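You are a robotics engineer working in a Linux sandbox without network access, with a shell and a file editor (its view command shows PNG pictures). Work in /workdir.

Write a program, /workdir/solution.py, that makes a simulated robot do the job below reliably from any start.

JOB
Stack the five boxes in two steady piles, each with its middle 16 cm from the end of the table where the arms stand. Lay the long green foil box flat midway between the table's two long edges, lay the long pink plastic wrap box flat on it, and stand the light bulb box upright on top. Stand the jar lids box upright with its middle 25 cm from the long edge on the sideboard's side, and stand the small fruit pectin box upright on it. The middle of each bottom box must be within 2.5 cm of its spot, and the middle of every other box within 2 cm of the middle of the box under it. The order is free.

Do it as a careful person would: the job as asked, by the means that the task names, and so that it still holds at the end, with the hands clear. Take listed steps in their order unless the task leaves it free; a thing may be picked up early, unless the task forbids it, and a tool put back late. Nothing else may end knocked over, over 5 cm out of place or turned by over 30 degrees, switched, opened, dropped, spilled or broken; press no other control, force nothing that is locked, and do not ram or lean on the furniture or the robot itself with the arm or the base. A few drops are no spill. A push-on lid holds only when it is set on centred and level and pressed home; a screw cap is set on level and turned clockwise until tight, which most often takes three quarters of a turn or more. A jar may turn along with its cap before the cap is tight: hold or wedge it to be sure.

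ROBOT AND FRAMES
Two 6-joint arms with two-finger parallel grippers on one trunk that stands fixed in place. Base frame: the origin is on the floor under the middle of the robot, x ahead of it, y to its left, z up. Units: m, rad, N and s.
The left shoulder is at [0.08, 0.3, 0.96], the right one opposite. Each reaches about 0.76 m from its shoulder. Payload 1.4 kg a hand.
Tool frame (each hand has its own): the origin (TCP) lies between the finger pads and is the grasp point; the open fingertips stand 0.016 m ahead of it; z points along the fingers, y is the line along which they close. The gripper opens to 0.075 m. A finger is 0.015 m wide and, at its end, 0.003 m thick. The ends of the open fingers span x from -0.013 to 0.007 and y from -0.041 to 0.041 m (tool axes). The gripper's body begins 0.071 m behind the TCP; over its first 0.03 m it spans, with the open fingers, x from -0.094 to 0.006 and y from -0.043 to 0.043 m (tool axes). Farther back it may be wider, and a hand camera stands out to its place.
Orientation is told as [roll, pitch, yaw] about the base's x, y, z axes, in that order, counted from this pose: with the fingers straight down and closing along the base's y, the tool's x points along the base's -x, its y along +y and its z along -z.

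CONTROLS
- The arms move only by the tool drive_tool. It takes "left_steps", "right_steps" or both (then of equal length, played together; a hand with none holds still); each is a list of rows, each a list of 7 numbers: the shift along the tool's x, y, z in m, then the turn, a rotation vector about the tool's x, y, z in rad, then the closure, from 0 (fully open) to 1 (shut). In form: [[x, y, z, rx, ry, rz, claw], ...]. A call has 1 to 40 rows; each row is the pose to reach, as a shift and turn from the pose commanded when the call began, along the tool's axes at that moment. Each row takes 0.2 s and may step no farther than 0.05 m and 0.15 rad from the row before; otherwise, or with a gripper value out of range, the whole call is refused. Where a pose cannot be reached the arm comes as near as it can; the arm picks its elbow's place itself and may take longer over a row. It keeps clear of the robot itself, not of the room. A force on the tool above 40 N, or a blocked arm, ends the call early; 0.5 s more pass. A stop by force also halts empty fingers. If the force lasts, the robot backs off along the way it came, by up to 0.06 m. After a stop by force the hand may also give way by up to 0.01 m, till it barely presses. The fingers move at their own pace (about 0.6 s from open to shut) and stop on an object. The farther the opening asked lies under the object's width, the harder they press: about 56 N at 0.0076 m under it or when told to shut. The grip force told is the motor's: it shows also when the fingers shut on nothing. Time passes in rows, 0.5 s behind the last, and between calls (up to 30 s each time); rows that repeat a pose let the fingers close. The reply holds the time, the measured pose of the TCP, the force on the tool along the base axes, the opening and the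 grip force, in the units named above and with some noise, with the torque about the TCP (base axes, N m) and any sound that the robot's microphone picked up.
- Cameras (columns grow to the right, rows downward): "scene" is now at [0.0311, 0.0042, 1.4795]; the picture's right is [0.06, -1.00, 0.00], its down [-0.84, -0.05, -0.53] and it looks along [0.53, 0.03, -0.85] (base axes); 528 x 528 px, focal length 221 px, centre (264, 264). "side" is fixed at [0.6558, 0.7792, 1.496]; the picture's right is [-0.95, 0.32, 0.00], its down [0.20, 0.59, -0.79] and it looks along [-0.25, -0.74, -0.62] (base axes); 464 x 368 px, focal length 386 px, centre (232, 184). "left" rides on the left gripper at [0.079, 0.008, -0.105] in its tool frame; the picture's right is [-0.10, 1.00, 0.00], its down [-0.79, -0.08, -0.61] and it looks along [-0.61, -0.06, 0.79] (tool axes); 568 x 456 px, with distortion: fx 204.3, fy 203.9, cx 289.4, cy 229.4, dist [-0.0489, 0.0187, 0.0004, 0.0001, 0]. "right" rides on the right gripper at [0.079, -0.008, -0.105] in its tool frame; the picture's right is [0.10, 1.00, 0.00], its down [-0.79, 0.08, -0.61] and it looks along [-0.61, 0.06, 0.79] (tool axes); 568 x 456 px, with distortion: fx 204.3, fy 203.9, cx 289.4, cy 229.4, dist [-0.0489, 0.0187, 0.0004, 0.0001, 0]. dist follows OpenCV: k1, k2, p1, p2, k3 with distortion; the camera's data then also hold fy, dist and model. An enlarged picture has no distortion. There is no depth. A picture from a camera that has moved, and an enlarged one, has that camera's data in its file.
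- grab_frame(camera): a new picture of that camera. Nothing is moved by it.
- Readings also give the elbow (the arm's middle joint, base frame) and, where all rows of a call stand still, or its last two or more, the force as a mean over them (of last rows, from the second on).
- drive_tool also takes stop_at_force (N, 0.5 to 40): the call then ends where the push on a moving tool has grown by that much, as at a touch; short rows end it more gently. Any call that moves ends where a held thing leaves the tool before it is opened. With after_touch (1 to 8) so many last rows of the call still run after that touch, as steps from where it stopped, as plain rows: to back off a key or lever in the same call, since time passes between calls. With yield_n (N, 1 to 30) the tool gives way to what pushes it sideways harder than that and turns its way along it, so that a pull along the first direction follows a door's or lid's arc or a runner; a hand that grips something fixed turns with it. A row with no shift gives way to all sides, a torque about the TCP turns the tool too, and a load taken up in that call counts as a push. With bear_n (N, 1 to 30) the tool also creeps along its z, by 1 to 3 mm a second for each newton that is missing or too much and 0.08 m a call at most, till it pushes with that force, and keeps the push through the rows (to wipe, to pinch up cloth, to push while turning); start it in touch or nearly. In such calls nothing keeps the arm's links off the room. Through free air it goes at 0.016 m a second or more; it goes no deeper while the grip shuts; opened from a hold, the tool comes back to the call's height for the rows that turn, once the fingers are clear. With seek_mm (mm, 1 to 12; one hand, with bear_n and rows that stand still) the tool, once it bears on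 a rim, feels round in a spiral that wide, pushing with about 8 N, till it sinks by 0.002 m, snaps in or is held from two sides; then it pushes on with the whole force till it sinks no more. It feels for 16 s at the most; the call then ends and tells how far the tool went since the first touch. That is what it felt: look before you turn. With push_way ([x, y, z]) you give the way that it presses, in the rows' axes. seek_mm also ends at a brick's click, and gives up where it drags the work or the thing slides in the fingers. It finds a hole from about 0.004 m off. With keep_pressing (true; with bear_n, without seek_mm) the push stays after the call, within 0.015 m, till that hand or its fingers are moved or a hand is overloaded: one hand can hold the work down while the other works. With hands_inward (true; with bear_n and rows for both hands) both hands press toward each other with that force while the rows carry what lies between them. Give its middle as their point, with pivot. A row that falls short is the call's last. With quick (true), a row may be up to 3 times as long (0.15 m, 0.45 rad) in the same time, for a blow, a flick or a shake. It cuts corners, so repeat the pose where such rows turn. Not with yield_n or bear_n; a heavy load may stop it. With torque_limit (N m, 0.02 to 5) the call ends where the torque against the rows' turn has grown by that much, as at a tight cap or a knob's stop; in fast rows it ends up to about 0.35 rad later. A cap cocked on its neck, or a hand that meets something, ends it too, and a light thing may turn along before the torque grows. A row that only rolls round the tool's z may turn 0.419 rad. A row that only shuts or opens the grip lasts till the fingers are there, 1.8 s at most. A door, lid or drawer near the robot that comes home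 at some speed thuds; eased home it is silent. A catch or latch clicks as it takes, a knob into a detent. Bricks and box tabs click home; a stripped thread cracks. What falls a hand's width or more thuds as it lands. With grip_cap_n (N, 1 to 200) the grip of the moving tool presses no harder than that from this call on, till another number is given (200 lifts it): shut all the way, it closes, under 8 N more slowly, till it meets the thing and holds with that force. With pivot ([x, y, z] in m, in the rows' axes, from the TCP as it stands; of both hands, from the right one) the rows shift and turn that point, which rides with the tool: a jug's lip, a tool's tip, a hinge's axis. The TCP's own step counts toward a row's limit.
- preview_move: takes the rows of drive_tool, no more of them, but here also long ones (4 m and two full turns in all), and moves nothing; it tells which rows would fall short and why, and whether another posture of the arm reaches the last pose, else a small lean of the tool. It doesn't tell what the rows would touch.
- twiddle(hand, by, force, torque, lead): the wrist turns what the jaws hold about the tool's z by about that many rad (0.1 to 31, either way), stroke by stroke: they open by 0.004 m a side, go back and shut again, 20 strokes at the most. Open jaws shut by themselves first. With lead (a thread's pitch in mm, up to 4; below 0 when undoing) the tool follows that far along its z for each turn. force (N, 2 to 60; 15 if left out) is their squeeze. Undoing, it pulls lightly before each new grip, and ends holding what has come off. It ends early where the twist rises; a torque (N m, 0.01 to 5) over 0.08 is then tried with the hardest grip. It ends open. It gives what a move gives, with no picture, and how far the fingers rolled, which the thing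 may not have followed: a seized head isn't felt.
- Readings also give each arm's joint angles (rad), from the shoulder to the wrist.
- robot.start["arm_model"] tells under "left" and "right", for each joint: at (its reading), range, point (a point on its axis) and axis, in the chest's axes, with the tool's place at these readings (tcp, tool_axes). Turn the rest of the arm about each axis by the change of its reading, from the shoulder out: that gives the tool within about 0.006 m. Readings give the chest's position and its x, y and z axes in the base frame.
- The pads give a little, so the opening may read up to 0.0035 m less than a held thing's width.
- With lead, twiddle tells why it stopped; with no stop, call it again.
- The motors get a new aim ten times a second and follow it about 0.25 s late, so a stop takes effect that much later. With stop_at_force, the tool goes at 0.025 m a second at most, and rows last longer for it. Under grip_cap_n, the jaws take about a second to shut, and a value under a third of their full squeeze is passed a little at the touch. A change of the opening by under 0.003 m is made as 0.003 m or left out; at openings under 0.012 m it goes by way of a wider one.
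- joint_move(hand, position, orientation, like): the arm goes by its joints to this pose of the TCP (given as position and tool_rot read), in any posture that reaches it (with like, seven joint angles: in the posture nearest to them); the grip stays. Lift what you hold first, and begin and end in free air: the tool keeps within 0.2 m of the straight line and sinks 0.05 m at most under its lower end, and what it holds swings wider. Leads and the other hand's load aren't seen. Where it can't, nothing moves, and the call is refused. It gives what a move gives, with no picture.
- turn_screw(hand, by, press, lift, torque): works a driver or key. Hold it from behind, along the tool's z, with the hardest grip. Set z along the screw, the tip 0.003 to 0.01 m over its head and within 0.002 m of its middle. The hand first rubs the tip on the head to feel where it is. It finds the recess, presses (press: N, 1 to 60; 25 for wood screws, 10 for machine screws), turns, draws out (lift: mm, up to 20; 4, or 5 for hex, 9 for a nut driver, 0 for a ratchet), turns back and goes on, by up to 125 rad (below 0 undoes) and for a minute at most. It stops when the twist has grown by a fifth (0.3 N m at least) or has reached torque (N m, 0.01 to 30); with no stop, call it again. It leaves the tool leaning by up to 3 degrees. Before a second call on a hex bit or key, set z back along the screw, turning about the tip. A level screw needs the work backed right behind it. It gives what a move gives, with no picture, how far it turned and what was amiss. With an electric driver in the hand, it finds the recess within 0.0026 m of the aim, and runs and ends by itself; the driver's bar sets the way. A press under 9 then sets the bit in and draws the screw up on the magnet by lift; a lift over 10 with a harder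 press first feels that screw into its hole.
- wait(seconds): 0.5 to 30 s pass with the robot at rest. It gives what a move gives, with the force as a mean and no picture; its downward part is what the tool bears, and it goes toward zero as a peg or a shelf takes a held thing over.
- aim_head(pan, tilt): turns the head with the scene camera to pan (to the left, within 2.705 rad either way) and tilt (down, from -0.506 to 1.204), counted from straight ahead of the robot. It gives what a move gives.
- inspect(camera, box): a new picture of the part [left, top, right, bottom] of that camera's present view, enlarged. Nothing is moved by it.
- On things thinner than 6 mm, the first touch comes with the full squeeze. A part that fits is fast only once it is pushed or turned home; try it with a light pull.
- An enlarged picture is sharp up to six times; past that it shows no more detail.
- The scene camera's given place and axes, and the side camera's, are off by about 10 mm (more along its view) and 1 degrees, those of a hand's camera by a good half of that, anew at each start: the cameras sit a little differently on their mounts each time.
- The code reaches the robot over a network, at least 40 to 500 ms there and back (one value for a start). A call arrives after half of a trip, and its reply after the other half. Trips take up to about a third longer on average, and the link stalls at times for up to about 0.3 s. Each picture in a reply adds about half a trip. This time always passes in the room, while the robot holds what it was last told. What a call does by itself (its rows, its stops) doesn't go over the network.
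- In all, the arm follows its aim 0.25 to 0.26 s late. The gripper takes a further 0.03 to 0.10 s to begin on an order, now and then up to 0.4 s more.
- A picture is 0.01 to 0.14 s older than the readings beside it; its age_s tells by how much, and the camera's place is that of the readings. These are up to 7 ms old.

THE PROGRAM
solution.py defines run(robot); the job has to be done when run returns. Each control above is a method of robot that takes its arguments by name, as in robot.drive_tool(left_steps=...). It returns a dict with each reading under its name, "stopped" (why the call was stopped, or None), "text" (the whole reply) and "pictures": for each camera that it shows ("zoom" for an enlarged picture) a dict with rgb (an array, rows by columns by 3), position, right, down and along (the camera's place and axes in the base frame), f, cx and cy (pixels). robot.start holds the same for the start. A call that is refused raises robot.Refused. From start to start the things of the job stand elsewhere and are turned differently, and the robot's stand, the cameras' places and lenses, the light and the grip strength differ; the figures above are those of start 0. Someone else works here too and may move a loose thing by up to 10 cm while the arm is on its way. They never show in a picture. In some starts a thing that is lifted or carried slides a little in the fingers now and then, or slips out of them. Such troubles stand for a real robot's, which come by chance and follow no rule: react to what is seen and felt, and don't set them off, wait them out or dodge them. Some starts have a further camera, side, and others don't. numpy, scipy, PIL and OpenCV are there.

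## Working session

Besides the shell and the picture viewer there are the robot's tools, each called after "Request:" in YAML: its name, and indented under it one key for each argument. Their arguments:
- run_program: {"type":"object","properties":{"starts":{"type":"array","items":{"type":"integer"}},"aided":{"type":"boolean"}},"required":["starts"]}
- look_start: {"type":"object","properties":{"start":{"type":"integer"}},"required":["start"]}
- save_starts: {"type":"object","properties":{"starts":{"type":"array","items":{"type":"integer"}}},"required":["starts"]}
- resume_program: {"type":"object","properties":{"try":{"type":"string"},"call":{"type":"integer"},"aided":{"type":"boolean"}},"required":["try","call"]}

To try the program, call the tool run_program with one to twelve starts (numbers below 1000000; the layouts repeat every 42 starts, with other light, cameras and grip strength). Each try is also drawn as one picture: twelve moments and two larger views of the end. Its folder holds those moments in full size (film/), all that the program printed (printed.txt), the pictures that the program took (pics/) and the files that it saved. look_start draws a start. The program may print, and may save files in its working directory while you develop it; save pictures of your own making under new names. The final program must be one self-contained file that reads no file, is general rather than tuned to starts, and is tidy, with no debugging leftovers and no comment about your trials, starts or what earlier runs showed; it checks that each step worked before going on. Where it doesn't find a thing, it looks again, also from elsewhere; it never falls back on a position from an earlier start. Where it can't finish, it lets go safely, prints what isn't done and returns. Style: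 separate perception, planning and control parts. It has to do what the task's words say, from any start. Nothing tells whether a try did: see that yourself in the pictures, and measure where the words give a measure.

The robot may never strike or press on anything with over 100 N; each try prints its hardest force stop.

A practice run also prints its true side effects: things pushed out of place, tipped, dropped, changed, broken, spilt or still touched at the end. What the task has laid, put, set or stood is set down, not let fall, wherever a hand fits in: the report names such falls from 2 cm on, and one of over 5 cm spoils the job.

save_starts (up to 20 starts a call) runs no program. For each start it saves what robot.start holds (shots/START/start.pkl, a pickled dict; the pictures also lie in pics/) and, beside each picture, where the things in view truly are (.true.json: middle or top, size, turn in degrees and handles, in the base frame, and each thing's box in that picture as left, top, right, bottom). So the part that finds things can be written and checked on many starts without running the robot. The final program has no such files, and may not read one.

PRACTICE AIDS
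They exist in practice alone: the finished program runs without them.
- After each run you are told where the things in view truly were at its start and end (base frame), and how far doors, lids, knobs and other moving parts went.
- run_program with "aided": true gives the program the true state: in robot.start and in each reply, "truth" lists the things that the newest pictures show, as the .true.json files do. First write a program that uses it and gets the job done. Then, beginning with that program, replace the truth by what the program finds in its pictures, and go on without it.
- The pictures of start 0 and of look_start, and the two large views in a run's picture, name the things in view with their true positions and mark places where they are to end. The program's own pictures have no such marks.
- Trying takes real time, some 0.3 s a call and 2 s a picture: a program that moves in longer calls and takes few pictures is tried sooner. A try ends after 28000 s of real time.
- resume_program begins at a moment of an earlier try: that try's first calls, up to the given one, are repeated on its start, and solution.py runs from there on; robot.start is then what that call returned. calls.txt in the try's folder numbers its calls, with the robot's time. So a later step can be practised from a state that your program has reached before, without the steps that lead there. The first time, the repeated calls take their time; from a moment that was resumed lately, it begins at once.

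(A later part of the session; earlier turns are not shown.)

```bash
cd /workdir && cat src/a_geometry.py src/b_outline.py
```

```text
"""Stack five boxes in two piles at the near end of a dining table.

Geometry    poses, the arms' kinematics and the shape of the robot
Perception  box, table and finger outlines in pictures, fused in one Kalman filter
Planning    which box goes where next, by which grasp and along which way
Control     arm motion, the checked steps of a transfer, and the job's loop
"""
from contextlib import suppress
from dataclasses import dataclass, replace
from functools import cache

import cv2
import numpy as np
from scipy.linalg import block_diag
from scipy.spatial.transform import Rotation

# Length, thickness and height of each thing as it is to stand, in m.
SIZES = {
    'foil': (0.31, 0.05, 0.05),
    'wrap': (0.31, 0.05, 0.05),
    'bulbs': (0.12, 0.062, 0.115),
    'lids': (0.09, 0.035, 0.09),
    'pectin': (0.08, 0.028, 0.10),
    'table': (1.70, 0.96, 0.025),
}
HALF = {name: np.array(size) / 2 for name, size in SIZES.items()}
MASS = {'foil': 0.24, 'wrap': 0.23, 'bulbs': 0.11, 'lids': 0.11, 'pectin': 0.08}
TABLE_HEIGHT = 0.76

# The job: the boxes in the order of work, each with what it is to rest on.
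SUPPORT = {'foil': 'table', 'wrap': 'foil', 'lids': 'table', 'pectin': 'lids', 'bulbs': 'wrap'}
BOXES = tuple(SUPPORT)
FROM_END = 0.16
FROM_RIGHT_EDGE = {'foil': HALF['table'][1], 'lids': 0.25}      # the sideboard is on the robot's right

SIDES = ('left', 'right')
FULL_OPENING = 0.075


# ======================================================================================
# Geometry. Poses are 4 x 4 matrices, twists are (shift, turn); both may come in stacks.
# ======================================================================================

UP = np.array([0.0, 0.0, 1.0])
TOOL_DOWN = np.diag([-1.0, 1.0, -1.0])


def norm(v):
    return np.linalg.norm(v, axis=-1)


def unit(v):
    return v / np.maximum(norm(v), 1e-12)[..., None]


def wrap_angle(angle):
    return (angle + np.pi) % (2 * np.pi) - np.pi


def grid(*axes):
    """All combinations of the given values, one array for each argument."""
    return [a.ravel() for a in np.meshgrid(*axes, indexing='ij')]


def rot(v):
    v = np.array(v, float)
    return Rotation.from_rotvec(v.reshape(-1, 3)).as_matrix().reshape(v.shape[:-1] + (3, 3))


def turn(axis, angle):
    """Rotation about coordinate axis 0, 1 or 2."""
    return rot(np.asarray(angle)[..., None] * np.eye(3)[axis])


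def rotvec(R):
    return Rotation.from_matrix(R.reshape(-1, 3, 3)).as_rotvec().reshape(R.shape[:-2] + (3,))


def orthonormal(R):
    u, _, vt = np.linalg.svd(R)
    return u @ vt


def pose(R=np.eye(3), p=(0.0, 0.0, 0.0)):
    T = np.zeros(np.broadcast_shapes(np.shape(R)[:-2], np.shape(p)[:-1]) + (4, 4))
    T[..., :3, :3], T[..., :3, 3], T[..., 3, 3] = R, p, 1.0
    return T


def place(T):
    return T[..., :3, 3]


def axes(T):
    return T[..., :3, :3]


def times(R, v):
    return (R @ v[..., None])[..., 0]


def inv(T):
    R = np.swapaxes(axes(T), -1, -2)
    return pose(R, -times(R, place(T)))


def apply(T, points):
    return points @ np.swapaxes(axes(T), -1, -2) + place(T)[..., None, :]


def shifted(T, shift):
    return pose(axes(T), place(T) + shift)


def pivoted(point, twist):
    """The motion that turns about a point and then shifts."""
    R = rot(twist[..., 3:])
    return pose(R, point + twist[..., :3] - times(R, point))


def screw(twist):
    """The motion of a small twist."""
    v, w = twist[..., :3], twist[..., 3:]
    wv = np.cross(w, v)
    return pose(rot(w), v + wv / 2 + np.cross(w, wv) / 6)


def unscrew(T):
    """The twist of a small motion."""
    p, w = place(T), rotvec(axes(T))
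    wp = np.cross(w, p)
    return np.concatenate([p - wp / 2 + np.cross(w, wp) / 12, w], axis=-1)


def between(A, B, shares):
    """Poses on the straight way from A to B."""
    shares = np.asarray(shares)[..., None]
    return pose(rot(shares * rotvec(axes(B) @ axes(A).T)) @ axes(A), place(A) + shares * (place(B) - place(A)))


def way_lengths(T):
    """The way travelled along poses, a turn counting as the way of a point 0.2 m off."""
    steps = unscrew(inv(T[..., :-1, :, :]) @ T[..., 1:, :, :])
    return np.insert(np.cumsum(norm(steps * [1, 1, 1, 0.2, 0.2, 0.2]), axis=-1), 0, 0, axis=-1)


def distance(A, B):
    return way_lengths(np.array([A, B]))[-1]


def best_distinct(poses, scores, count, apart):
    """The best-scored poses, leaving out those close to a better one."""
    chosen = []
    for i in np.argsort(-scores)[:400]:
        if len(chosen) < count and all(norm(unscrew(inv(T) @ poses[i]) * [1, 1, 1, 0.05, 0.05, 0.05]) > apart
                                       for T in chosen):
            chosen.append(poses[i])
    return chosen


def tool_pose(position, rpy):
    return pose(Rotation.from_euler('xyz', rpy).as_matrix() @ TOOL_DOWN, position)


def tool_rpy(T):
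    return Rotation.from_matrix(axes(T) @ TOOL_DOWN).as_euler('xyz')


def backed(T, way):
    """Tool poses drawn back along the fingers."""
    return T @ pose(p=-np.asarray(way)[..., None] * UP)


def box_distance(points, T, half):
    """Signed distance of points from a box."""
    d = np.abs((points - place(T)) @ axes(T)) - half
    return norm(np.maximum(d, 0)) + np.minimum(d.max(axis=-1), 0)


def resting_frame(name, T):
    """A box's axes, renamed so that z points up and y across it, and its half sizes in them."""
    R = axes(T)
    up = np.abs(R[2]).argmax()
    across = min((a for a in range(3) if a != up), key=lambda a: HALF[name][a])
    y, z = np.eye(3)[across], np.eye(3)[up] * np.sign(R[2, up])
    renaming = np.stack([np.cross(y, z), y, z], axis=1)
    return pose(renaming), np.abs(HALF[name] @ renaming)


def levelled(name, T, floor):
    """The pose in which a box comes to rest on a level surface."""
    frame, half = resting_frame(name, T)
    x = (T @ frame)[:3, 0]
    return pose(turn(2, np.arctan2(x[1], x[0])), [*place(T)[:2], floor + half[2]]) @ inv(frame)


def top_of(name, T):
    return place(T)[2] + resting_frame(name, T)[1][2]


def bottom_of(name, T):
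    return place(T)[2] - resting_frame(name, T)[1][2]


def lowest_point(name, T):
    return T[..., 2, 3] - np.abs(T[..., 2, :3]) @ HALF[name]


def skeleton(name):
    """Points along a box's edges and its middle line."""
    ticks = [np.linspace(-h, h, int(np.ceil(h / 0.0126)) + 1) for h in HALF[name]]
    points = np.stack(grid(*ticks), axis=1)
    return np.vstack([points[(np.abs(points) > HALF[name] - 1e-9).sum(axis=1) >= 2], np.outer(ticks[0], (1, 0, 0))])


SKELETON = {name: skeleton(name) for name in BOXES}


def corners(name, T, margin):
    return apply(T, np.stack(grid(*[(-h, h) for h in HALF[name] + margin]), axis=1))


def gap_between(name, T, other, U):
    """Distance between two boxes, below zero where they overlap."""
    return np.minimum(box_distance(apply(T, SKELETON[name]), U, HALF[other]).min(axis=-1),
                      box_distance(apply(inv(T) @ U, SKELETON[other]), np.eye(4), HALF[name]).min(axis=-1))


class Scene:
    """Poses of the table and of boxes, and which rests on which."""

    def __init__(self, things):
        self.things = things
        self.boxes = {name: T for name, T in things.items() if name != 'table'}

    def support_under(self, name, T):
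        """What a box comes down on from this pose."""
        points = apply(T, SKELETON[name])
        below = [other for other, U in self.boxes.items() if other != name
                 and top_of(other, U) < bottom_of(name, T) + 0.015
                 and box_distance(points * [1, 1, 0] + place(U) * UP, U, HALF[other]).min() < 0]
        return max(below, key=lambda other: top_of(other, self.boxes[other]), default='table')

    def floor_under(self, name, T):
        support = self.support_under(name, T)
        return top_of(support, self.things[support])

    def is_free(self, name, T):
        return all(gap_between(name, shifted(T, 0.012 * UP), other, U) > 0.004
                   for other, U in self.boxes.items() if other != name)

    def room_round(self, name):
        """How far a box is from the table and from every other box."""
        T = self.boxes[name]
        return min([lowest_point(name, T) - TABLE_HEIGHT]
                   + [gap_between(name, T, other, U) for other, U in self.boxes.items() if other != name])

    def resting_on(self, name):
        return [other for other, U in self.boxes.items() if other != name
                and bottom_of(other, U) > top_of(name, self.boxes[name]) - 0.015
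                and gap_between(other, U, name, self.boxes[name]) < 0.01]

    def uppermost(self, name):
        above = self.resting_on(name)
        return self.uppermost(above[0]) if above else name


class Kinematics:
    """One arm: a swivel, three parallel hinges and a wrist with two axes."""

    LINK_MASSES = (1.3, 1.0, 0.8, 0.7)

    def __init__(self, model, chest):
        self.joints = [i for i, axis in enumerate(model['axis']) if norm(np.array(axis)) > 0.5]
        self.at, self.range, points, directions = (
            np.array(model[key], float)[self.joints] for key in ('at', 'range', 'point', 'axis'))
        self.points = P = apply(chest, points)
        self.directions = A = unit(directions @ axes(chest).T)
        self.tool = chest @ pose(orthonormal(np.array(model['tool_axes']).T), model['tcp'])
        wrist = P[4] + A[4] * ((P[5] - P[4]) @ A[4])
        self.wrist = apply(inv(self.tool), wrist[None])[0]
        self.base = np.array([P[0, 0], P[0, 1], P[1, 2]])
        self.offset = (P[1] - self.base) @ np.cross(A[1], UP)
        self.upper, self.fore, self.neck = norm(np.array([P[2] - P[1], P[3] - P[2], wrist - P[3]]))
        self.sign = np.sign([A[0] @ UP, 1, 1, 1, A[4] @ np.cross(A[1], wrist - P[3]),
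                             A[5] @ self.tool[:3, 2]])
        self.zero = self.at - self.sign * self._angles(self.tool)[0]

    def _angles(self, T):
        """Geometric angles of the joints with the elbow up, and the length of arm to spare."""
        z = T[..., :3, 2]
        wrist = place(T) + axes(T) @ self.wrist - self.base
        out = unit(wrist * [1, 1, 0])
        side = np.cross(UP, out)
        across = np.sum(z * side, axis=-1)
        neck = unit(z - across[..., None] * side)
        hinge = np.cross(side, neck)
        reach = wrist - self.neck * neck - self.offset * out
        d, a, b = norm(reach), self.upper, self.fore
        shoulder = (-np.arctan2(reach[..., 2], np.sum(reach * out, axis=-1))
                    - np.arccos(np.clip((a * a + d * d - b * b) / (2 * a * d), -1, 1)))
        elbow = np.arccos(np.clip((d * d - a * a - b * b) / (2 * a * b), -1, 1))
        pitch = np.arctan2(-neck[..., 2], np.sum(neck * out, axis=-1))
        roll = np.arctan2(-np.sum(hinge * T[..., :3, 1], axis=-1), np.sum(hinge * T[..., :3, 0], axis=-1))
        angles = [np.arctan2(out[..., 1], out[..., 0]), shoulder, elbow,
                  wrap_angle(pitch - shoulder - elbow), -np.arcsin(np.clip(across, -1, 1)), roll]
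        return np.stack(angles, axis=-1), a + b - d

    def inverse(self, T):
        """Joint angles for tool poses, and the length of arm to spare."""
        angles, spare = self._angles(T)
        return self.zero + self.sign * angles, spare

    def spare(self, q):
        """By how much the arm is short of being stretched out."""
        a, b = self.upper, self.fore
        elbow = (q[..., 2] - self.zero[2]) * self.sign[2]
        return np.sign(elbow) * (a + b - np.sqrt(a * a + b * b + 2 * a * b * np.cos(elbow)))

    def room(self, q):
        """How far the joints are from their stops."""
        return np.minimum(q - self.range[:, 0], self.range[:, 1] - q).min(axis=-1)

    def chain(self, q):
        """A point on each joint's axis, the axes, and the tool's pose."""
        T, points, directions = np.eye(4), [], []
        for j, (p, a) in enumerate(zip(self.points, self.directions)):
            R = rot(a * (q[..., j, None] - self.at[j]))
            T = T @ pose(R, p - R @ p)
            points.append(axes(T) @ p + place(T))
            directions.append(axes(T) @ a)
        return np.stack(points, axis=-2), np.stack(directions, axis=-2), T @ self.tool

    def forward(self, q):
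        return self.chain(q)[2]

    def torques(self, q, load=0.0, load_centre=np.zeros(3)):
        """What the weight of the arm, and of a load that rides with the tool, does to each joint."""
        P, A, T = self.chain(q)
        wrist = place(T) + axes(T) @ self.wrist
        centres = [(P[..., 1, :] + P[..., 2, :]) / 2, (P[..., 2, :] + P[..., 3, :]) / 2,
                   0.3 * P[..., 3, :] + 0.7 * wrist, 0.6 * wrist + 0.4 * place(T), place(T) + axes(T) @ load_centre]
        total = 0.0
        for centre, mass, last in zip(centres, self.LINK_MASSES + (load,), (1, 2, 3, 4, 5)):
            moment = np.sum(np.cross(centre[..., None, :] - P, -9.81 * mass * UP) * A, axis=-1)
            total = total + moment * (np.arange(6) <= last)
        return total


# Cuts through a finger: z, thickness, and x of the edge away from the camera.
FINGER_CUTS = ((0.015, 0.003, -0.008), (0.005, 0.004, -0.014), (-0.005, 0.005, -0.021),
               (-0.015, 0.007, -0.029), (-0.026, 0.011, -0.041), (-0.037, 0.016, -0.053),
               (-0.049, 0.021, -0.072), (-0.061, 0.026, -0.093))


def gripper_parts(opening):
    """Both fingers, the body and the camera, each as balls (x, y, z, radius) in the tool frame."""
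    fingers = [[(x, side * (opening + t) / 2, z, t / 2) for z, t, back in FINGER_CUTS
                for x in np.linspace(0.006 - t / 2, back + t / 2, 3)] for side in (1, -1)]
    body = [(x, y, -0.083, 0.013) for x in (-0.006, -0.031, -0.057, -0.082) for y in (-0.03, 0, 0.03)]
    body += [(-0.044, 0, -0.11, 0.034), (-0.044, 0, -0.166, 0.055)]
    camera = [(x, 0, -0.118, 0.01) for x in (0, 0.02, 0.04, 0.06)] + [(0.087, 0, -0.115, 0.022)]
    return [np.array(part) for part in (*fingers, body, camera)]


def link_balls(points):
    """Balls along the upper arm and the forearm, from the points on the joints' axes."""
    share = np.linspace(0, 1, 6)[:, None]
    links = [points[..., j, None, :] * (1 - share) + points[..., j + 1, None, :] * share for j in (1, 2)]
    return links, np.full(len(share), 0.05)


# ======================================================================================
# Perception
# ======================================================================================

GREEN, PINK, CREAM, WOOD, GREY, CLOTH = range(6)
PAINT = {'foil': GREEN, 'wrap': PINK, 'bulbs': CREAM, 'lids': CREAM, 'pectin': CREAM, 'table': WOOD}
BAND = 0.19     # share of a cream box's height that its dark band takes, at the top
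SHADE = 75      # brightness under which an edge may well not show


def paints(rgb):
    """How well each pixel fits each paint, from 0 to 1, by the logarithms of red and blue over green."""
    def above(value, width):
        return np.clip(0.5 + value / (2 * width), 0, 1)

    c = np.log(cv2.GaussianBlur(rgb, (0, 0), 0.7) + 6)
    red, blue, light = c[..., 0] - c[..., 1], c[..., 2] - c[..., 1], c[..., 1]
< truncated lines 390-429 >
...  def __init__(self, camera, picture, gains=np.ones(3)):
        self.camera, self.f = camera, picture['f']
        self.centre = np.array([picture['cx'], picture['cy']]) - 0.5
        rgb = np.minimum(picture['rgb'] * gains, 255 * gains.min()).astype(np.float32)
        self.valid = np.ones(rgb.shape[:2], np.float32)
        if 'dist' in picture:
            lens, pinhole = (np.array([[self.f, 0, self.centre[0]], [0, fy, self.centre[1]], [0, 0, 1]])
                             for fy in (picture['fy'], self.f))
            rgb, self.valid = (cv2.undistort(image, lens, np.array(picture['dist'], float), None, pinhole)
                               for image in (rgb, self.valid))
        self.rgb = cv2.GaussianBlur(rgb, (0, 0), 0.6)
        self.paints, self.pairs = paints(rgb), {}

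    def pixels(self, points):
        """Where points in the camera's frame show."""
        return points[..., :2] / np.maximum(points[..., 2:], 1e-3) * self.f + self.centre

    def lookup(self, image, pixels):
        height, width = self.valid.shape
        return image[np.clip(pixels[..., 1] + 0.5, 0, height - 1).astype(int),
                     np.clip(pixels[..., 0] + 0.5, 0, width - 1).astype(int)]

    def cover(self, centres, radii):
        """Take the convex hull of some balls out of the pixels that count."""
        ring = turn(2, np.arange(8) * np.pi / 4)[:, :, 0]
        points = (centres[:, None] + radii[:, None, None] * ring).reshape(-1, 3)
        points = points[points[:, 2] > 0.01]
        if len(points):
            hull = cv2.convexHull(np.clip(self.pixels(points), -5000, 5000).astype(np.int32))
            cv2.fillConvexPoly(self.valid, hull, 0)

    def own_and_foreign(self, paint):
        """A paint, and the paints that rule it out."""
        if paint not in self.pairs:
            foreign = self.paints[..., [other for other in (GREEN, PINK, WOOD) if other != paint]]
            self.pairs[paint] = np.dstack([self.paints[..., paint], foreign.max(axis=2)])
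        return self.pairs[paint]

    def blurred(self, paint, sigma):
        def blur(image):
            return cv2.GaussianBlur(image, (0, 0), sigma, borderType=cv2.BORDER_CONSTANT)
        return blur(self.paints[..., paint] * self.valid) / (blur(self.valid) + 1e-3)

    def slopes(self, paint, sigma):
        """The gradient of a paint, of length one on a sharp border."""
        down, right = np.gradient(self.blurred(paint, sigma))
        slopes = np.dstack([right, down]) * (2.5 * sigma * self.valid[..., None])
        slopes[[0, -1]] = slopes[:, [0, -1]] = 0
        return slopes


class Outline:
    """Short pieces of the borders of a thing's painted faces, in the thing's frame."""

    def __init__(self, borders, paint, spacing):
        """A border: its ends, its face's normal and width, the way out of that face,
        and whether the next face has the same paint."""
        pieces = []
        for start, end, face, width, out, joined in borders:
            count = int(np.ceil(norm(end - start) / spacing))
            along = (end - start) / count
            pieces += [(start + along * (i + 0.5), along, face, width, out, joined) for i in range(count)]
        self.point, self.along, self.face, self.width, self.out, self.joined = map(np.array, zip(*pieces))
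        self.paint = paint

    @classmethod
    def of_box(cls, name):
        half = HALF[name] - (0.002 * (1 - UP) if name == 'table' else 0.0003)      # edges are rounded
        basis, banded, borders = np.eye(3), PAINT[name] == CREAM, []
        for a, side_a, b, side_b in zip(*grid(range(3), (-1, 1), range(3), (-1, 1))):
            if a == b:
                continue
            low, high = -half, half - (2 * half[2] * BAND * UP if banded and a != 2 else 0)
            start, end = low.copy(), high.copy()
            start[a] = end[a] = side_a * half[a]
            start[b] = end[b] = high[b] if side_b > 0 else low[b]
            at_top = (a, side_a) == (2, 1) or (b, side_b) == (2, 1)
            borders.append((start, end, side_a * basis[a], high[b] - low[b], side_b * basis[b],
                            not (banded and at_top)))
        return cls(borders, PAINT[name], 0.02 if name == 'table' else 0.006)

    @classmethod
    def of_fingers(cls):
        borders = []
        for side in (1, -1):
            rim = (FINGER_RIM + [0, FULL_OPENING / 2, 0]) * [1, side, 1]
            towards_camera = unit(np.array([0.08, 0, -0.105]) - rim.mean(axis=0))
            for start, end in zip(rim, rim[1:]):
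                out = side * unit(np.cross(end - start, towards_camera))
                borders.append((start, end, towards_camera, 0.02, out, False))
        return cls(borders, GREY, 0.002)


# An open finger's rim as its camera sees it, with y counted from its pad.
FINGER_RIM = np.array([(0.007, 0.0138, -0.03), (0.007, 0.0066, -0.0129), (0.007, 0.0018, 0.0142),
                       (0.0046, 0.0, 0.0166), (-0.008, 0.0, 0.0156), (-0.0363, 0.0, -0.025)])
OUTLINES = {name: Outline.of_box(name) for name in SIZES} | {'fingers': Outline.of_fingers()}


def hidden(points, T, half):
    """Which points, given in the camera's frame, lie behind a box."""
    origin, rays = place(inv(T)), points @ axes(T)
    rays = np.where(np.abs(rays) < 1e-9, 1e-9, rays)
    a, b = (-half - origin) / rays, (half - origin) / rays
    near, far = np.minimum(a, b).max(axis=-1), np.maximum(a, b).min(axis=-1)
    return (near < far) & (near < 0.995) & (far > 0)


class Trace:
    """The pieces of an outline that a view should show; all poses are in the camera's frame."""

    def __init__(self, view, name, poses):
        outline, T = OUTLINES[name], poses[name]
        X, R = apply(T, outline.point), axes(T)
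        pixels = view.pixels(X)
        along = view.pixels(X + outline.along @ R.T / 2) - view.pixels(X - outline.along @ R.T / 2)
        normal = unit(along[:, ::-1] * [1, -1])
        outward = np.sum(normal * (pixels - view.pixels(X - outline.out @ R.T * 0.002)), axis=1) / 0.002
        keep = ((np.sum(X * (outline.face @ R.T), axis=1) < 0) & (X[:, 2] > 0.04)
                & (np.abs(outward) * outline.width > 2))
        faint = np.abs(outward) * outline.width < 5      # on a face seen edge-on, or before the same paint
        for other, U in poses.items():
            if other not in (name, 'table'):
                keep &= ~hidden(X, U, HALF[other])
                faint |= PAINT[other] == outline.paint and hidden(20 * X, U, HALF[other])
        under_hand = (outline.paint == CREAM) & (outline.face[:, 2] > 0) & (X[:, 2] < 0.2)
        if under_hand.any():      # the far half of such a top lies in the hand's shadow
            keep &= ~under_hand | (X[:, 2] < apply(T, HALF[name] * UP[None])[0, 2])
        self.paint, self.pose, self.faint = outline.paint, T, faint[keep]
        self.tolerance = np.maximum(1.5, 0.0007 * view.f / X[keep, 2])
        self.point, self.pixels = outline.point[keep], pixels[keep]
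        self.normal, self.length = (normal * np.sign(outward)[:, None])[keep], norm(along)[keep]
        self.crease = (outline.joined & (np.sum(X * (outline.out @ R.T), axis=1) < 0))[keep]
        self.lengthwise = ((np.abs(unit(outline.along)[:, 0]) > 0.5) & ~under_hand)[keep]

    def jacobian(self, view):
        """How far each piece moves along its normal, in pixels, for a twist of the thing."""
        X = apply(self.pose, self.point)
        depthwise = -np.sum(self.normal * X[:, :2], axis=1, keepdims=True) / X[:, 2:]
        shift = (np.hstack([self.normal, depthwise]) * view.f / X[:, 2:]) @ axes(self.pose)
        return np.hstack([shift, np.cross(self.point, shift)])

    def edges(self, view, reach):
        """For each piece: the offset of the best edge near it, its strength, and how well it is in view."""
        if not len(self.point):
            return np.zeros(0), np.zeros(0), np.zeros(0)
        steps = np.arange(-reach - 4.0, reach + 5.0)
        tangent = self.normal[:, ::-1] * [-1, 1]
        at = (self.pixels[:, None, None] + self.normal[:, None, None] * steps[:, None, None]
              + tangent[:, None, None] * np.array([[-1.5], [0], [1.5]]))
        colour = sample(view.rgb, at).mean(axis=2)
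        paint, foreign = sample(view.own_and_foreign(self.paint), at).mean(axis=2).transpose(2, 0, 1)
        valid = sample(view.valid, at).min(axis=2) > 0.9
        valid = valid[:, 2:-6] & valid[:, 6:-2]
        change = norm(colour[:, 2:] - colour[:, :-2])
        before, here, after = change[:, 2:-4], change[:, 3:-3], change[:, 4:-2]
        likely = paint if self.paint == WOOD else np.maximum(paint, 0.4 * (1 - foreign))      # in shade or glare
        inside = np.maximum(likely[:, 2:-6], likely[:, 1:-7])
        outside = np.minimum(paint[:, 6:-2], paint[:, 7:-1])
        fit = inside * np.select([self.crease[:, None], self.faint[:, None]], [0.5 * outside, 0.5], 1 - 0.7 * outside)
        strength = (here / (here + 25) * fit * valid * (here >= before) * (here > after)
                    * np.exp(-0.5 * (steps[4:-4] / reach) ** 2))
        best = np.arange(len(strength)), strength.argmax(axis=1)
        fine = (before - after)[best] / np.minimum((before - 2 * here + after)[best], -1e-6) / 2
        strength = np.where(strength[best] > 0.1, strength[best], 0)
        in_shade = (strength == 0) & (colour[:, reach + 2:reach + 7].max(axis=(1, 2)) < SHADE)
        in_view = valid[:, reach] * np.where(in_shade | self.faint, 0.25, 1)
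        return steps[4:-4][best[1]] + fine * (strength > 0), strength, in_view


@dataclass
class Sighting:
    """What one picture says about one thing."""
    fitted: np.ndarray      # its likeliest pose in the camera's frame
    pose: np.ndarray        # the same by this picture alone
    cov: np.ndarray
    seen: float             # pixels of outline that should show
    matched: float          # and those that do
    share: float            # their share among the lengthwise edges or among the others, whichever is less

    @property
    def good(self):
        return self.seen > 40 and self.share > 0.55

    @property
    def sure(self):
        return self.seen > 150 and self.share > 0.66

    @property
    def missed(self):
        return self.seen > 100 and self.share < 0.4


def search(view, poses, spread, rng):
    """Twists that bring the outlines near their paints' borders, from coarse to fine."""
    mean, cov, weight = np.zeros(len(spread)), spread, np.linalg.inv(spread)
    for _ in range(9):
        moved = dict(zip(poses, np.array(list(poses.values())) @ screw(mean.reshape(-1, 6))))
        traces = [Trace(view, name, moved) for name in poses]
        draws = rng.multivariate_normal(mean, cov, 500, method='eigh')
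        draws[0] = mean
        twists = draws.reshape(len(draws), -1, 6)
        strays = np.concatenate([((twists[:40, k] - twists[0, k]) @ trace.jacobian(view).T).std(axis=0)
                                 [view.lookup(view.valid, trace.pixels) > 0] for k, trace in enumerate(traces)])
        if not len(strays) or np.percentile(strays, 70) < 1.5:
            break
        sigma = np.clip(0.6 * np.percentile(strays, 70), 2, 12)
        slopes = {paint: view.slopes(paint, sigma) for paint in {trace.paint for trace in traces}}
        score = -np.sum(draws @ weight * draws, axis=1) / 2
        for k, (T, trace) in enumerate(zip(poses.values(), traces)):
            rim = ~trace.crease
            found = view.lookup(slopes[trace.paint], view.pixels(apply(T @ screw(twists[:, k]), trace.point[rim])))
            score -= np.einsum('mni,ni,n->m', found, trace.normal[rim], np.sqrt(np.minimum(trace.length[rim], 9)) / 2)
        best = draws[np.argsort(-score)[:25]]
        mean, cov = best.mean(axis=0), 0.2 * cov + 1.1 * np.cov(best.T)
    return mean


def track(view, poses, spread, rng, others=None):
    """Fit outlines to a view. spread is the joint covariance of the poses' twists."""
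    z, weight = search(view, poses, spread, rng), np.linalg.inv(spread)
    for reach in (6, 4, 3, 2, 2):
        moved = dict(zip(poses, np.array(list(poses.values())) @ screw(z.reshape(-1, 6))))
        traces = [Trace(view, name, (others or {}) | moved) for name in poses]
        found = [(trace.jacobian(view), *trace.edges(view, reach)) for trace in traces]
        step = np.zeros_like(z)
        for _ in range(4):
            normals, pulls = [], []
            for trace, (J, offset, strength, _), twist in zip(traces, found, step.reshape(-1, 6)):
                trust = strength * np.minimum(trace.length / 6, 1) / (1 + ((offset - J @ twist) / (0.35 * reach)) ** 2)
                normals.append(J.T @ (J * trust[:, None]))
                pulls.append(J.T @ (offset * trust))
            step = np.linalg.solve(block_diag(*normals) + weight, np.concatenate(pulls) - weight @ z)
        z = z + step
    sightings = {}
    for name, trace, (J, offset, strength, in_view), twist, H, pull in zip(
            poses, traces, found, step.reshape(-1, 6), normals, pulls):
        length = np.minimum(trace.length, 12) * in_view * ~trace.crease
        hit = (strength > 0) & (np.abs(offset - J @ twist) < trace.tolerance)
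        benefit = 8 + 0.02 * length.sum()
        share = min((length[part] @ hit[part] + benefit) / (length[part].sum() + benefit)
                    for part in (trace.lengthwise, ~trace.lengthwise))
        cov = np.linalg.inv(H + np.diag([1e3] * 3 + [10] * 3))
        depth = np.append(0.003 * place(trace.pose) @ axes(trace.pose), np.zeros(3))
        sightings[name] = Sighting(
            trace.pose @ screw(twist), trace.pose @ screw(twist + cov @ (pull - H @ twist)),
            4 * cov + np.outer(depth, depth) + np.diag([0.0004] * 3 + [0.003] * 3) ** 2,
            length.sum(), length @ hit, share)
    return sightings


def contrast(view, name, poses, depth=0.007):
    """For many guessed poses of a thing: how much more of its paint lies inside its outline than outside."""
    outline = OUTLINES[name]
    point, face, out, joined = (a[::3] for a in (outline.point, outline.face, outline.out, outline.joined))
    sigma = max(1.0, 0.6 * depth * view.f / np.median(place(poses)[:, 2]))
    paint = view.blurred(outline.paint, sigma)
    own = paint - sum(view.blurred(other, sigma) for other in (GREEN, PINK) if other != outline.paint)
    scores = []
    for part in np.array_split(poses, len(poses) // 2000 + 1):
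        eye = place(inv(part))
        shown = eye @ face.T > np.sum(point * face, axis=1)
        crease = joined & (eye @ out.T > np.sum(point * out, axis=1))
        inner, outer = (view.pixels(apply(part, point + way * depth * out)) for way in (-1, 1))
        shown = shown * view.lookup(view.valid, outer)
        inside, outside = view.lookup(own, inner), view.lookup(paint, outer)
        score = np.where(crease, 0.3 * inside, inside - outside)
        scores.append(np.sum(score * shown, axis=1) / (shown.sum(axis=1) + 0.15 * len(point)))
    return np.concatenate(scores)
```

```bash
cd /workdir && sed -n 18,62p src/b_outline.py; cat src/c_belief.py
```

```text
    c = np.log(cv2.GaussianBlur(rgb, (0, 0), 0.7) + 6)
    red, blue, light = c[..., 0] - c[..., 1], c[..., 2] - c[..., 1], c[..., 1]
    shade = above(4.5 - light, 0.25)
    green = (above(0.055 + 0.13 * shade * above(-0.6 - blue, 0.1) - red, 0.04)
             * above(-0.2 - blue, 0.1) * above(light - 3.4, 0.2))
    pink = np.maximum(above(red - 0.12, 0.06) * above(blue - 0.02 + 0.2 * above(red - 0.5, 0.15), 0.04),
                      above(red - 0.42, 0.05) * above(blue + 0.75 * red - 0.14, 0.04) * above(0.85 - red, 0.1))
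    cream = (above(0.29 + 0.1 * (1 - shade) - red, 0.05) * above(red + 0.07, 0.04) * above(blue + 0.47, 0.06)
             * above(light - 4.55, 0.15) * (1 - pink))
    wood = above(red - 0.15, 0.05) * above(red + blue + 0.08, 0.05) * above(4.9 - light, 0.2) * (1 - pink)
    grey = above(4.55 - light, 0.2) * above(0.3 - red, 0.1)
    cloth = above(red - 0.06, 0.04) * above(-0.25 - red - blue, 0.05) * above(light - 4.2, 0.15)
    return np.dstack([green, pink * above(light - 3.3, 0.2), cream, wood, grey, cloth])


def sample(image, pixels):
    """Interpolated values of an image of up to four channels."""
    flat = pixels.reshape(len(pixels), -1, 2).astype(np.float32)
    values = cv2.remap(image, flat[..., 0], flat[..., 1], cv2.INTER_LINEAR)
    return values.reshape(pixels.shape[:-1] + image.shape[2:])


def camera_pose(picture):
    return pose(orthonormal(np.array([picture[k] for k in ('right', 'down', 'along')]).T), picture['position'])


def white_balance(camera, picture):
    """Gains that undo a camera's colour cast, from the robot's own grey in its picture: shelf or wrist."""
    view = View(camera, picture)
    if camera == 'scene':
        shelf = np.stack(grid(np.linspace(0.02, 0.12, 10), np.linspace(-0.18, 0.18, 30), (0.89,)), axis=1)
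        pixels, usual = view.pixels(apply(inv(camera_pose(picture)), shelf)), (80.5, 73.0, 65.5)
    else:
        pixels, usual = view.centre + np.stack(grid(range(-25, 26, 2), range(160, 211, 2)), axis=1), (55.0, 46.5, 39.5)
    gains = usual / np.maximum(np.median(view.lookup(view.rgb, pixels), axis=0), 1)
    return np.clip(gains / gains[1], 0.6, 1.6) * np.clip(gains[1] ** 0.5, 0.75, 1.35)


class View:
    """A picture without distortion or colour cast, its paints, and a mask of the pixels that count."""

    def __init__(self, camera, picture, gains=np.ones(3)):
        self.camera, self.f = camera, picture['f']
        self.centre = np.array([picture['cx'], picture['cy']]) - 0.5
        rgb = np.minimum(picture['rgb'] * gains, 255 * gains.min()).astype(np.float32)


def spread_of(T, level, height, tilt, yaw):
    """Covariance of a thing's twist, from standard deviations along the room's axes."""
    R = block_diag(axes(T), axes(T))
    return R.T @ np.diag([level, level, height, tilt, tilt, yaw]) ** 2 @ R


def resting_spread(T, level, yaw):
    return spread_of(T, level, 0.0015, 0.015, yaw)


def sliding_spread(T, slide, swing, give=0.0):
    """Covariance of the twist of a thing that has this pose in a hand and may move in its grip."""
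    J = unscrew(inv(T) @ screw(1e-6 * np.eye(6)) @ T).T / 1e-6
    return J @ np.diag([slide, give, slide, 15 * give, swing, 15 * give]) ** 2 @ J.T


class Belief:
    """Where things and hands truly are: one Kalman filter over cameras, arms, table and boxes.

    Its frame is the one in which the table stands level at its height and the scene camera
    has the ground position and heading that it is said to have.
    """

    SCENE_SD = (0, 0, 0.015, 0.02, 0.02, 0)
    ARM_SD = {
        'offsets': (0.03, 0.03, 0.03, 0.06, 0.06, 0.06),
        'sag': (0, 0.003, 0.004, 0.02, 0.02, 0),
        'base': (0.02,) * 6,
        'rest': (0.0012,) * 3 + (0.004,) * 3,
        'mount': (0.006,) * 3 + (0.008,) * 3,
    }

    def __init__(self, start):
        chest = pose(orthonormal(np.array(start['chest axes']).T), start['chest position'])
        self.arms = {side: Kinematics(start['arm_model'][side], chest) for side in SIDES}
        sds = {'scene': self.SCENE_SD} | {name: (0,) * 6 for name in SIZES}
        sds |= {(side, part): sd for side in SIDES for part, sd in self.ARM_SD.items()}
        self.slot = {key: slice(6 * i, 6 * i + 6) for i, key in enumerate(sds)}
        self.P = np.diag(np.concatenate(list(sds.values())) ** 2)
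        self.x = np.zeros(len(self.P))
        self.head, self.mount, self.joints, self.opening = None, {}, {}, {}
        self.anchor, self.holder = {}, {}
        self.read(start)

    def read(self, reply):
        for side in SIDES:
            self.read_tool(side, tool_pose(reply[side + '_position'], reply[side + '_tool_rot']))
            self.opening[side] = reply[side + '_gripper_width']

    def read_tool(self, side, T):
        """Take a tool pose as read; what the arm model leaves unexplained fades as the arm moves."""
        q = self.arms[side].inverse(T)[0]
        kept, i = np.exp(-norm(q - self.joints.get(side, q)) / 0.6), self.slot[side, 'rest']
        self.x[i] *= kept
        self.P[i] *= kept
        self.P[:, i] *= kept
        self.P[i, i] += (1 - kept ** 2) * np.diag(self.ARM_SD['rest']) ** 2
        self.joints[side] = q

    def torques(self, side, q):
        held = self.held_by(side)
        return self.arms[side].torques(q, *((MASS[held], place(self.anchor[held])) if held else ()))

    def _bend(self, side, q, x):
        return x[..., self.slot[side, 'offsets']] + x[..., self.slot[side, 'sag']] * self.torques(side, q)

    def _base(self, side, x):
        return pivoted(self.arms[side].base, x[..., self.slot[side, 'base']])

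    def hand(self, side, x=None, q=None):
        """The true tool pose, now or at other joint readings."""
        x, q = self.x if x is None else x, self.joints[side] if q is None else q
        return (self._base(side, x) @ self.arms[side].forward(q + self._bend(side, q, x))
                @ screw(x[..., self.slot[side, 'rest']]))

    def joints_for(self, side, T):
        """The joint readings at which the tool truly has these poses, and the length of arm to spare."""
        arm = self.arms[side]
        q, spare = arm.inverse(inv(self._base(side, self.x)) @ T @ screw(-self.x[self.slot[side, 'rest']]))
        q = q - self._bend(side, q - self.x[self.slot[side, 'offsets']], self.x)
        return q, np.minimum(spare, arm.spare(q))

    def camera(self, camera, x=None):
        x = self.x if x is None else x
        if camera == 'scene':
            return pivoted(place(self.head), x[..., self.slot['scene']]) @ self.head
        mount = self.mount[camera]
        return self.hand(camera, x) @ pivoted(place(mount), x[..., self.slot[camera, 'mount']]) @ mount

    def thing(self, name, x=None):
        x = self.x if x is None else x
        if name in SIDES:
            return self.hand(name, x)
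        T = self.anchor[name] @ screw(x[..., self.slot[name]])
        return self.hand(self.holder[name], x) @ T if name in self.holder else T

    def things(self):
        return {name: self.thing(name) for name in self.anchor}

    def boxes(self):
        return [name for name in BOXES if name in self.anchor]

    def missing(self):
        return [name for name in BOXES if name not in self.anchor]

    def put(self, name, T, cov, holder=None):
        """Start anew with a thing, at a pose in the room or in a hand."""
        self.forget(name)
        self.anchor[name], self.P[self.slot[name], self.slot[name]] = T, cov
        if holder:
            self.holder[name] = holder

    def attach(self, name, side):
        """The fingers have closed on a box, which may or may not have lined up with their pads."""
        T = inv(self.hand(side)) @ self.thing(name)
        across = T[:3, np.abs(T[1, :3]).argmax()]
        lining_up = np.cross(across, (0, np.sign(across[1]), 0))
        T = pose(rot(lining_up / 2)) @ T
        T[1, 3] = 0
        self.put(name, T, sliding_spread(T, 0.003, 0.04, 0.0015 + 0.04 * norm(lining_up)), side)

    def detach(self, name, floor):
        T = levelled(name, self.thing(name), floor)
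        self.put(name, T, resting_spread(T, 0.004, 0.04))

    def held_by(self, side):
        return next((name for name, holder in self.holder.items() if holder == side), None)

    def in_hand(self, name):
        return self.anchor[name] @ screw(self.x[self.slot[name]])

    def forget(self, name):
        i = self.slot[name]
        self.x[i], self.P[i], self.P[:, i] = 0, 0, 0
        self.anchor.pop(name, None)
        self.holder.pop(name, None)

    def loosen(self, name, cov):
        self.P[self.slot[name], self.slot[name]] += cov

    def _misfit(self, camera, poses, x):
        """Twists from the given poses to the believed ones, seen from a camera, and their slopes."""
        states = x + np.vstack([0 * x, 1e-6 * np.eye(len(x))])
        into_camera = inv(self.camera(camera, states))
        twists = np.hstack([unscrew(inv(T) @ into_camera @ self.thing(name, states)) for name, T in poses.items()])
        return twists[0], (twists[1:] - twists[0]).T / 1e-6

    def expect(self, camera, names):
        """Poses in a camera's frame, and the joint covariance of their twists."""
        poses = {name: inv(self.camera(camera)) @ self.thing(name) for name in names}
        J = self._misfit(camera, poses, self.x)[1]
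        return poses, J @ self.P @ J.T

    def fuse(self, camera, sightings):
        """Take in what a picture says. A box that disagrees with all else has been moved."""
        poses = {name: s.pose for name, s in sightings.items()}
        noise, x = block_diag(*(s.cov for s in sightings.values())), self.x
        for round_ in range(3):
            misfit, J = self._misfit(camera, poses, x)
            misfit = misfit + J @ (self.x - x)
            weight = np.linalg.inv(J @ self.P @ J.T + noise)
            if round_ == 1:
                name, surprise = self._odd_one(poses, misfit, weight)
                if surprise > 30 and name in BOXES:
                    self.loosen(name, spread_of(self.thing(name), 0.01, 0.003, 0.03, 0.08))
                    weight = np.linalg.inv(J @ self.P @ J.T + noise)
            gain = self.P @ J.T @ weight
            x = self.x - gain @ misfit
        rest = np.eye(len(x)) - gain @ J
        self.x, self.P = x, rest @ self.P @ rest.T + gain @ noise @ gain.T

    @staticmethod
    def _odd_one(names, misfit, weight):
        pulls = (weight @ misfit).reshape(-1, 6)
        surprises = {name: pull @ np.linalg.solve(weight[6 * k:6 * k + 6, 6 * k:6 * k + 6], pull)
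                     for k, (name, pull) in enumerate(zip(names, pulls))}
        return max(surprises.items(), key=lambda item: item[1])

    def robot_parts(self, side):
        """Convex parts of the gripper and the arm, each as centres and radii of balls."""
        hand, (points, directions, _) = self.hand(side), self.arms[side].chain(self.joints[side])
        parts = [(apply(hand, balls[:, :3]), balls[:, 3]) for balls in gripper_parts(self.opening[side])]
        knee = points[2] + 0.06 * unit(np.cross(points[3] - points[2], directions[2]))
        links = (points[1], points[2]), (points[2], knee, points[3]), (points[3], points[4])
        return parts + [(apply(self._base(side, self.x), np.array(link)), np.full(len(link), 0.055)) for link in links]
```

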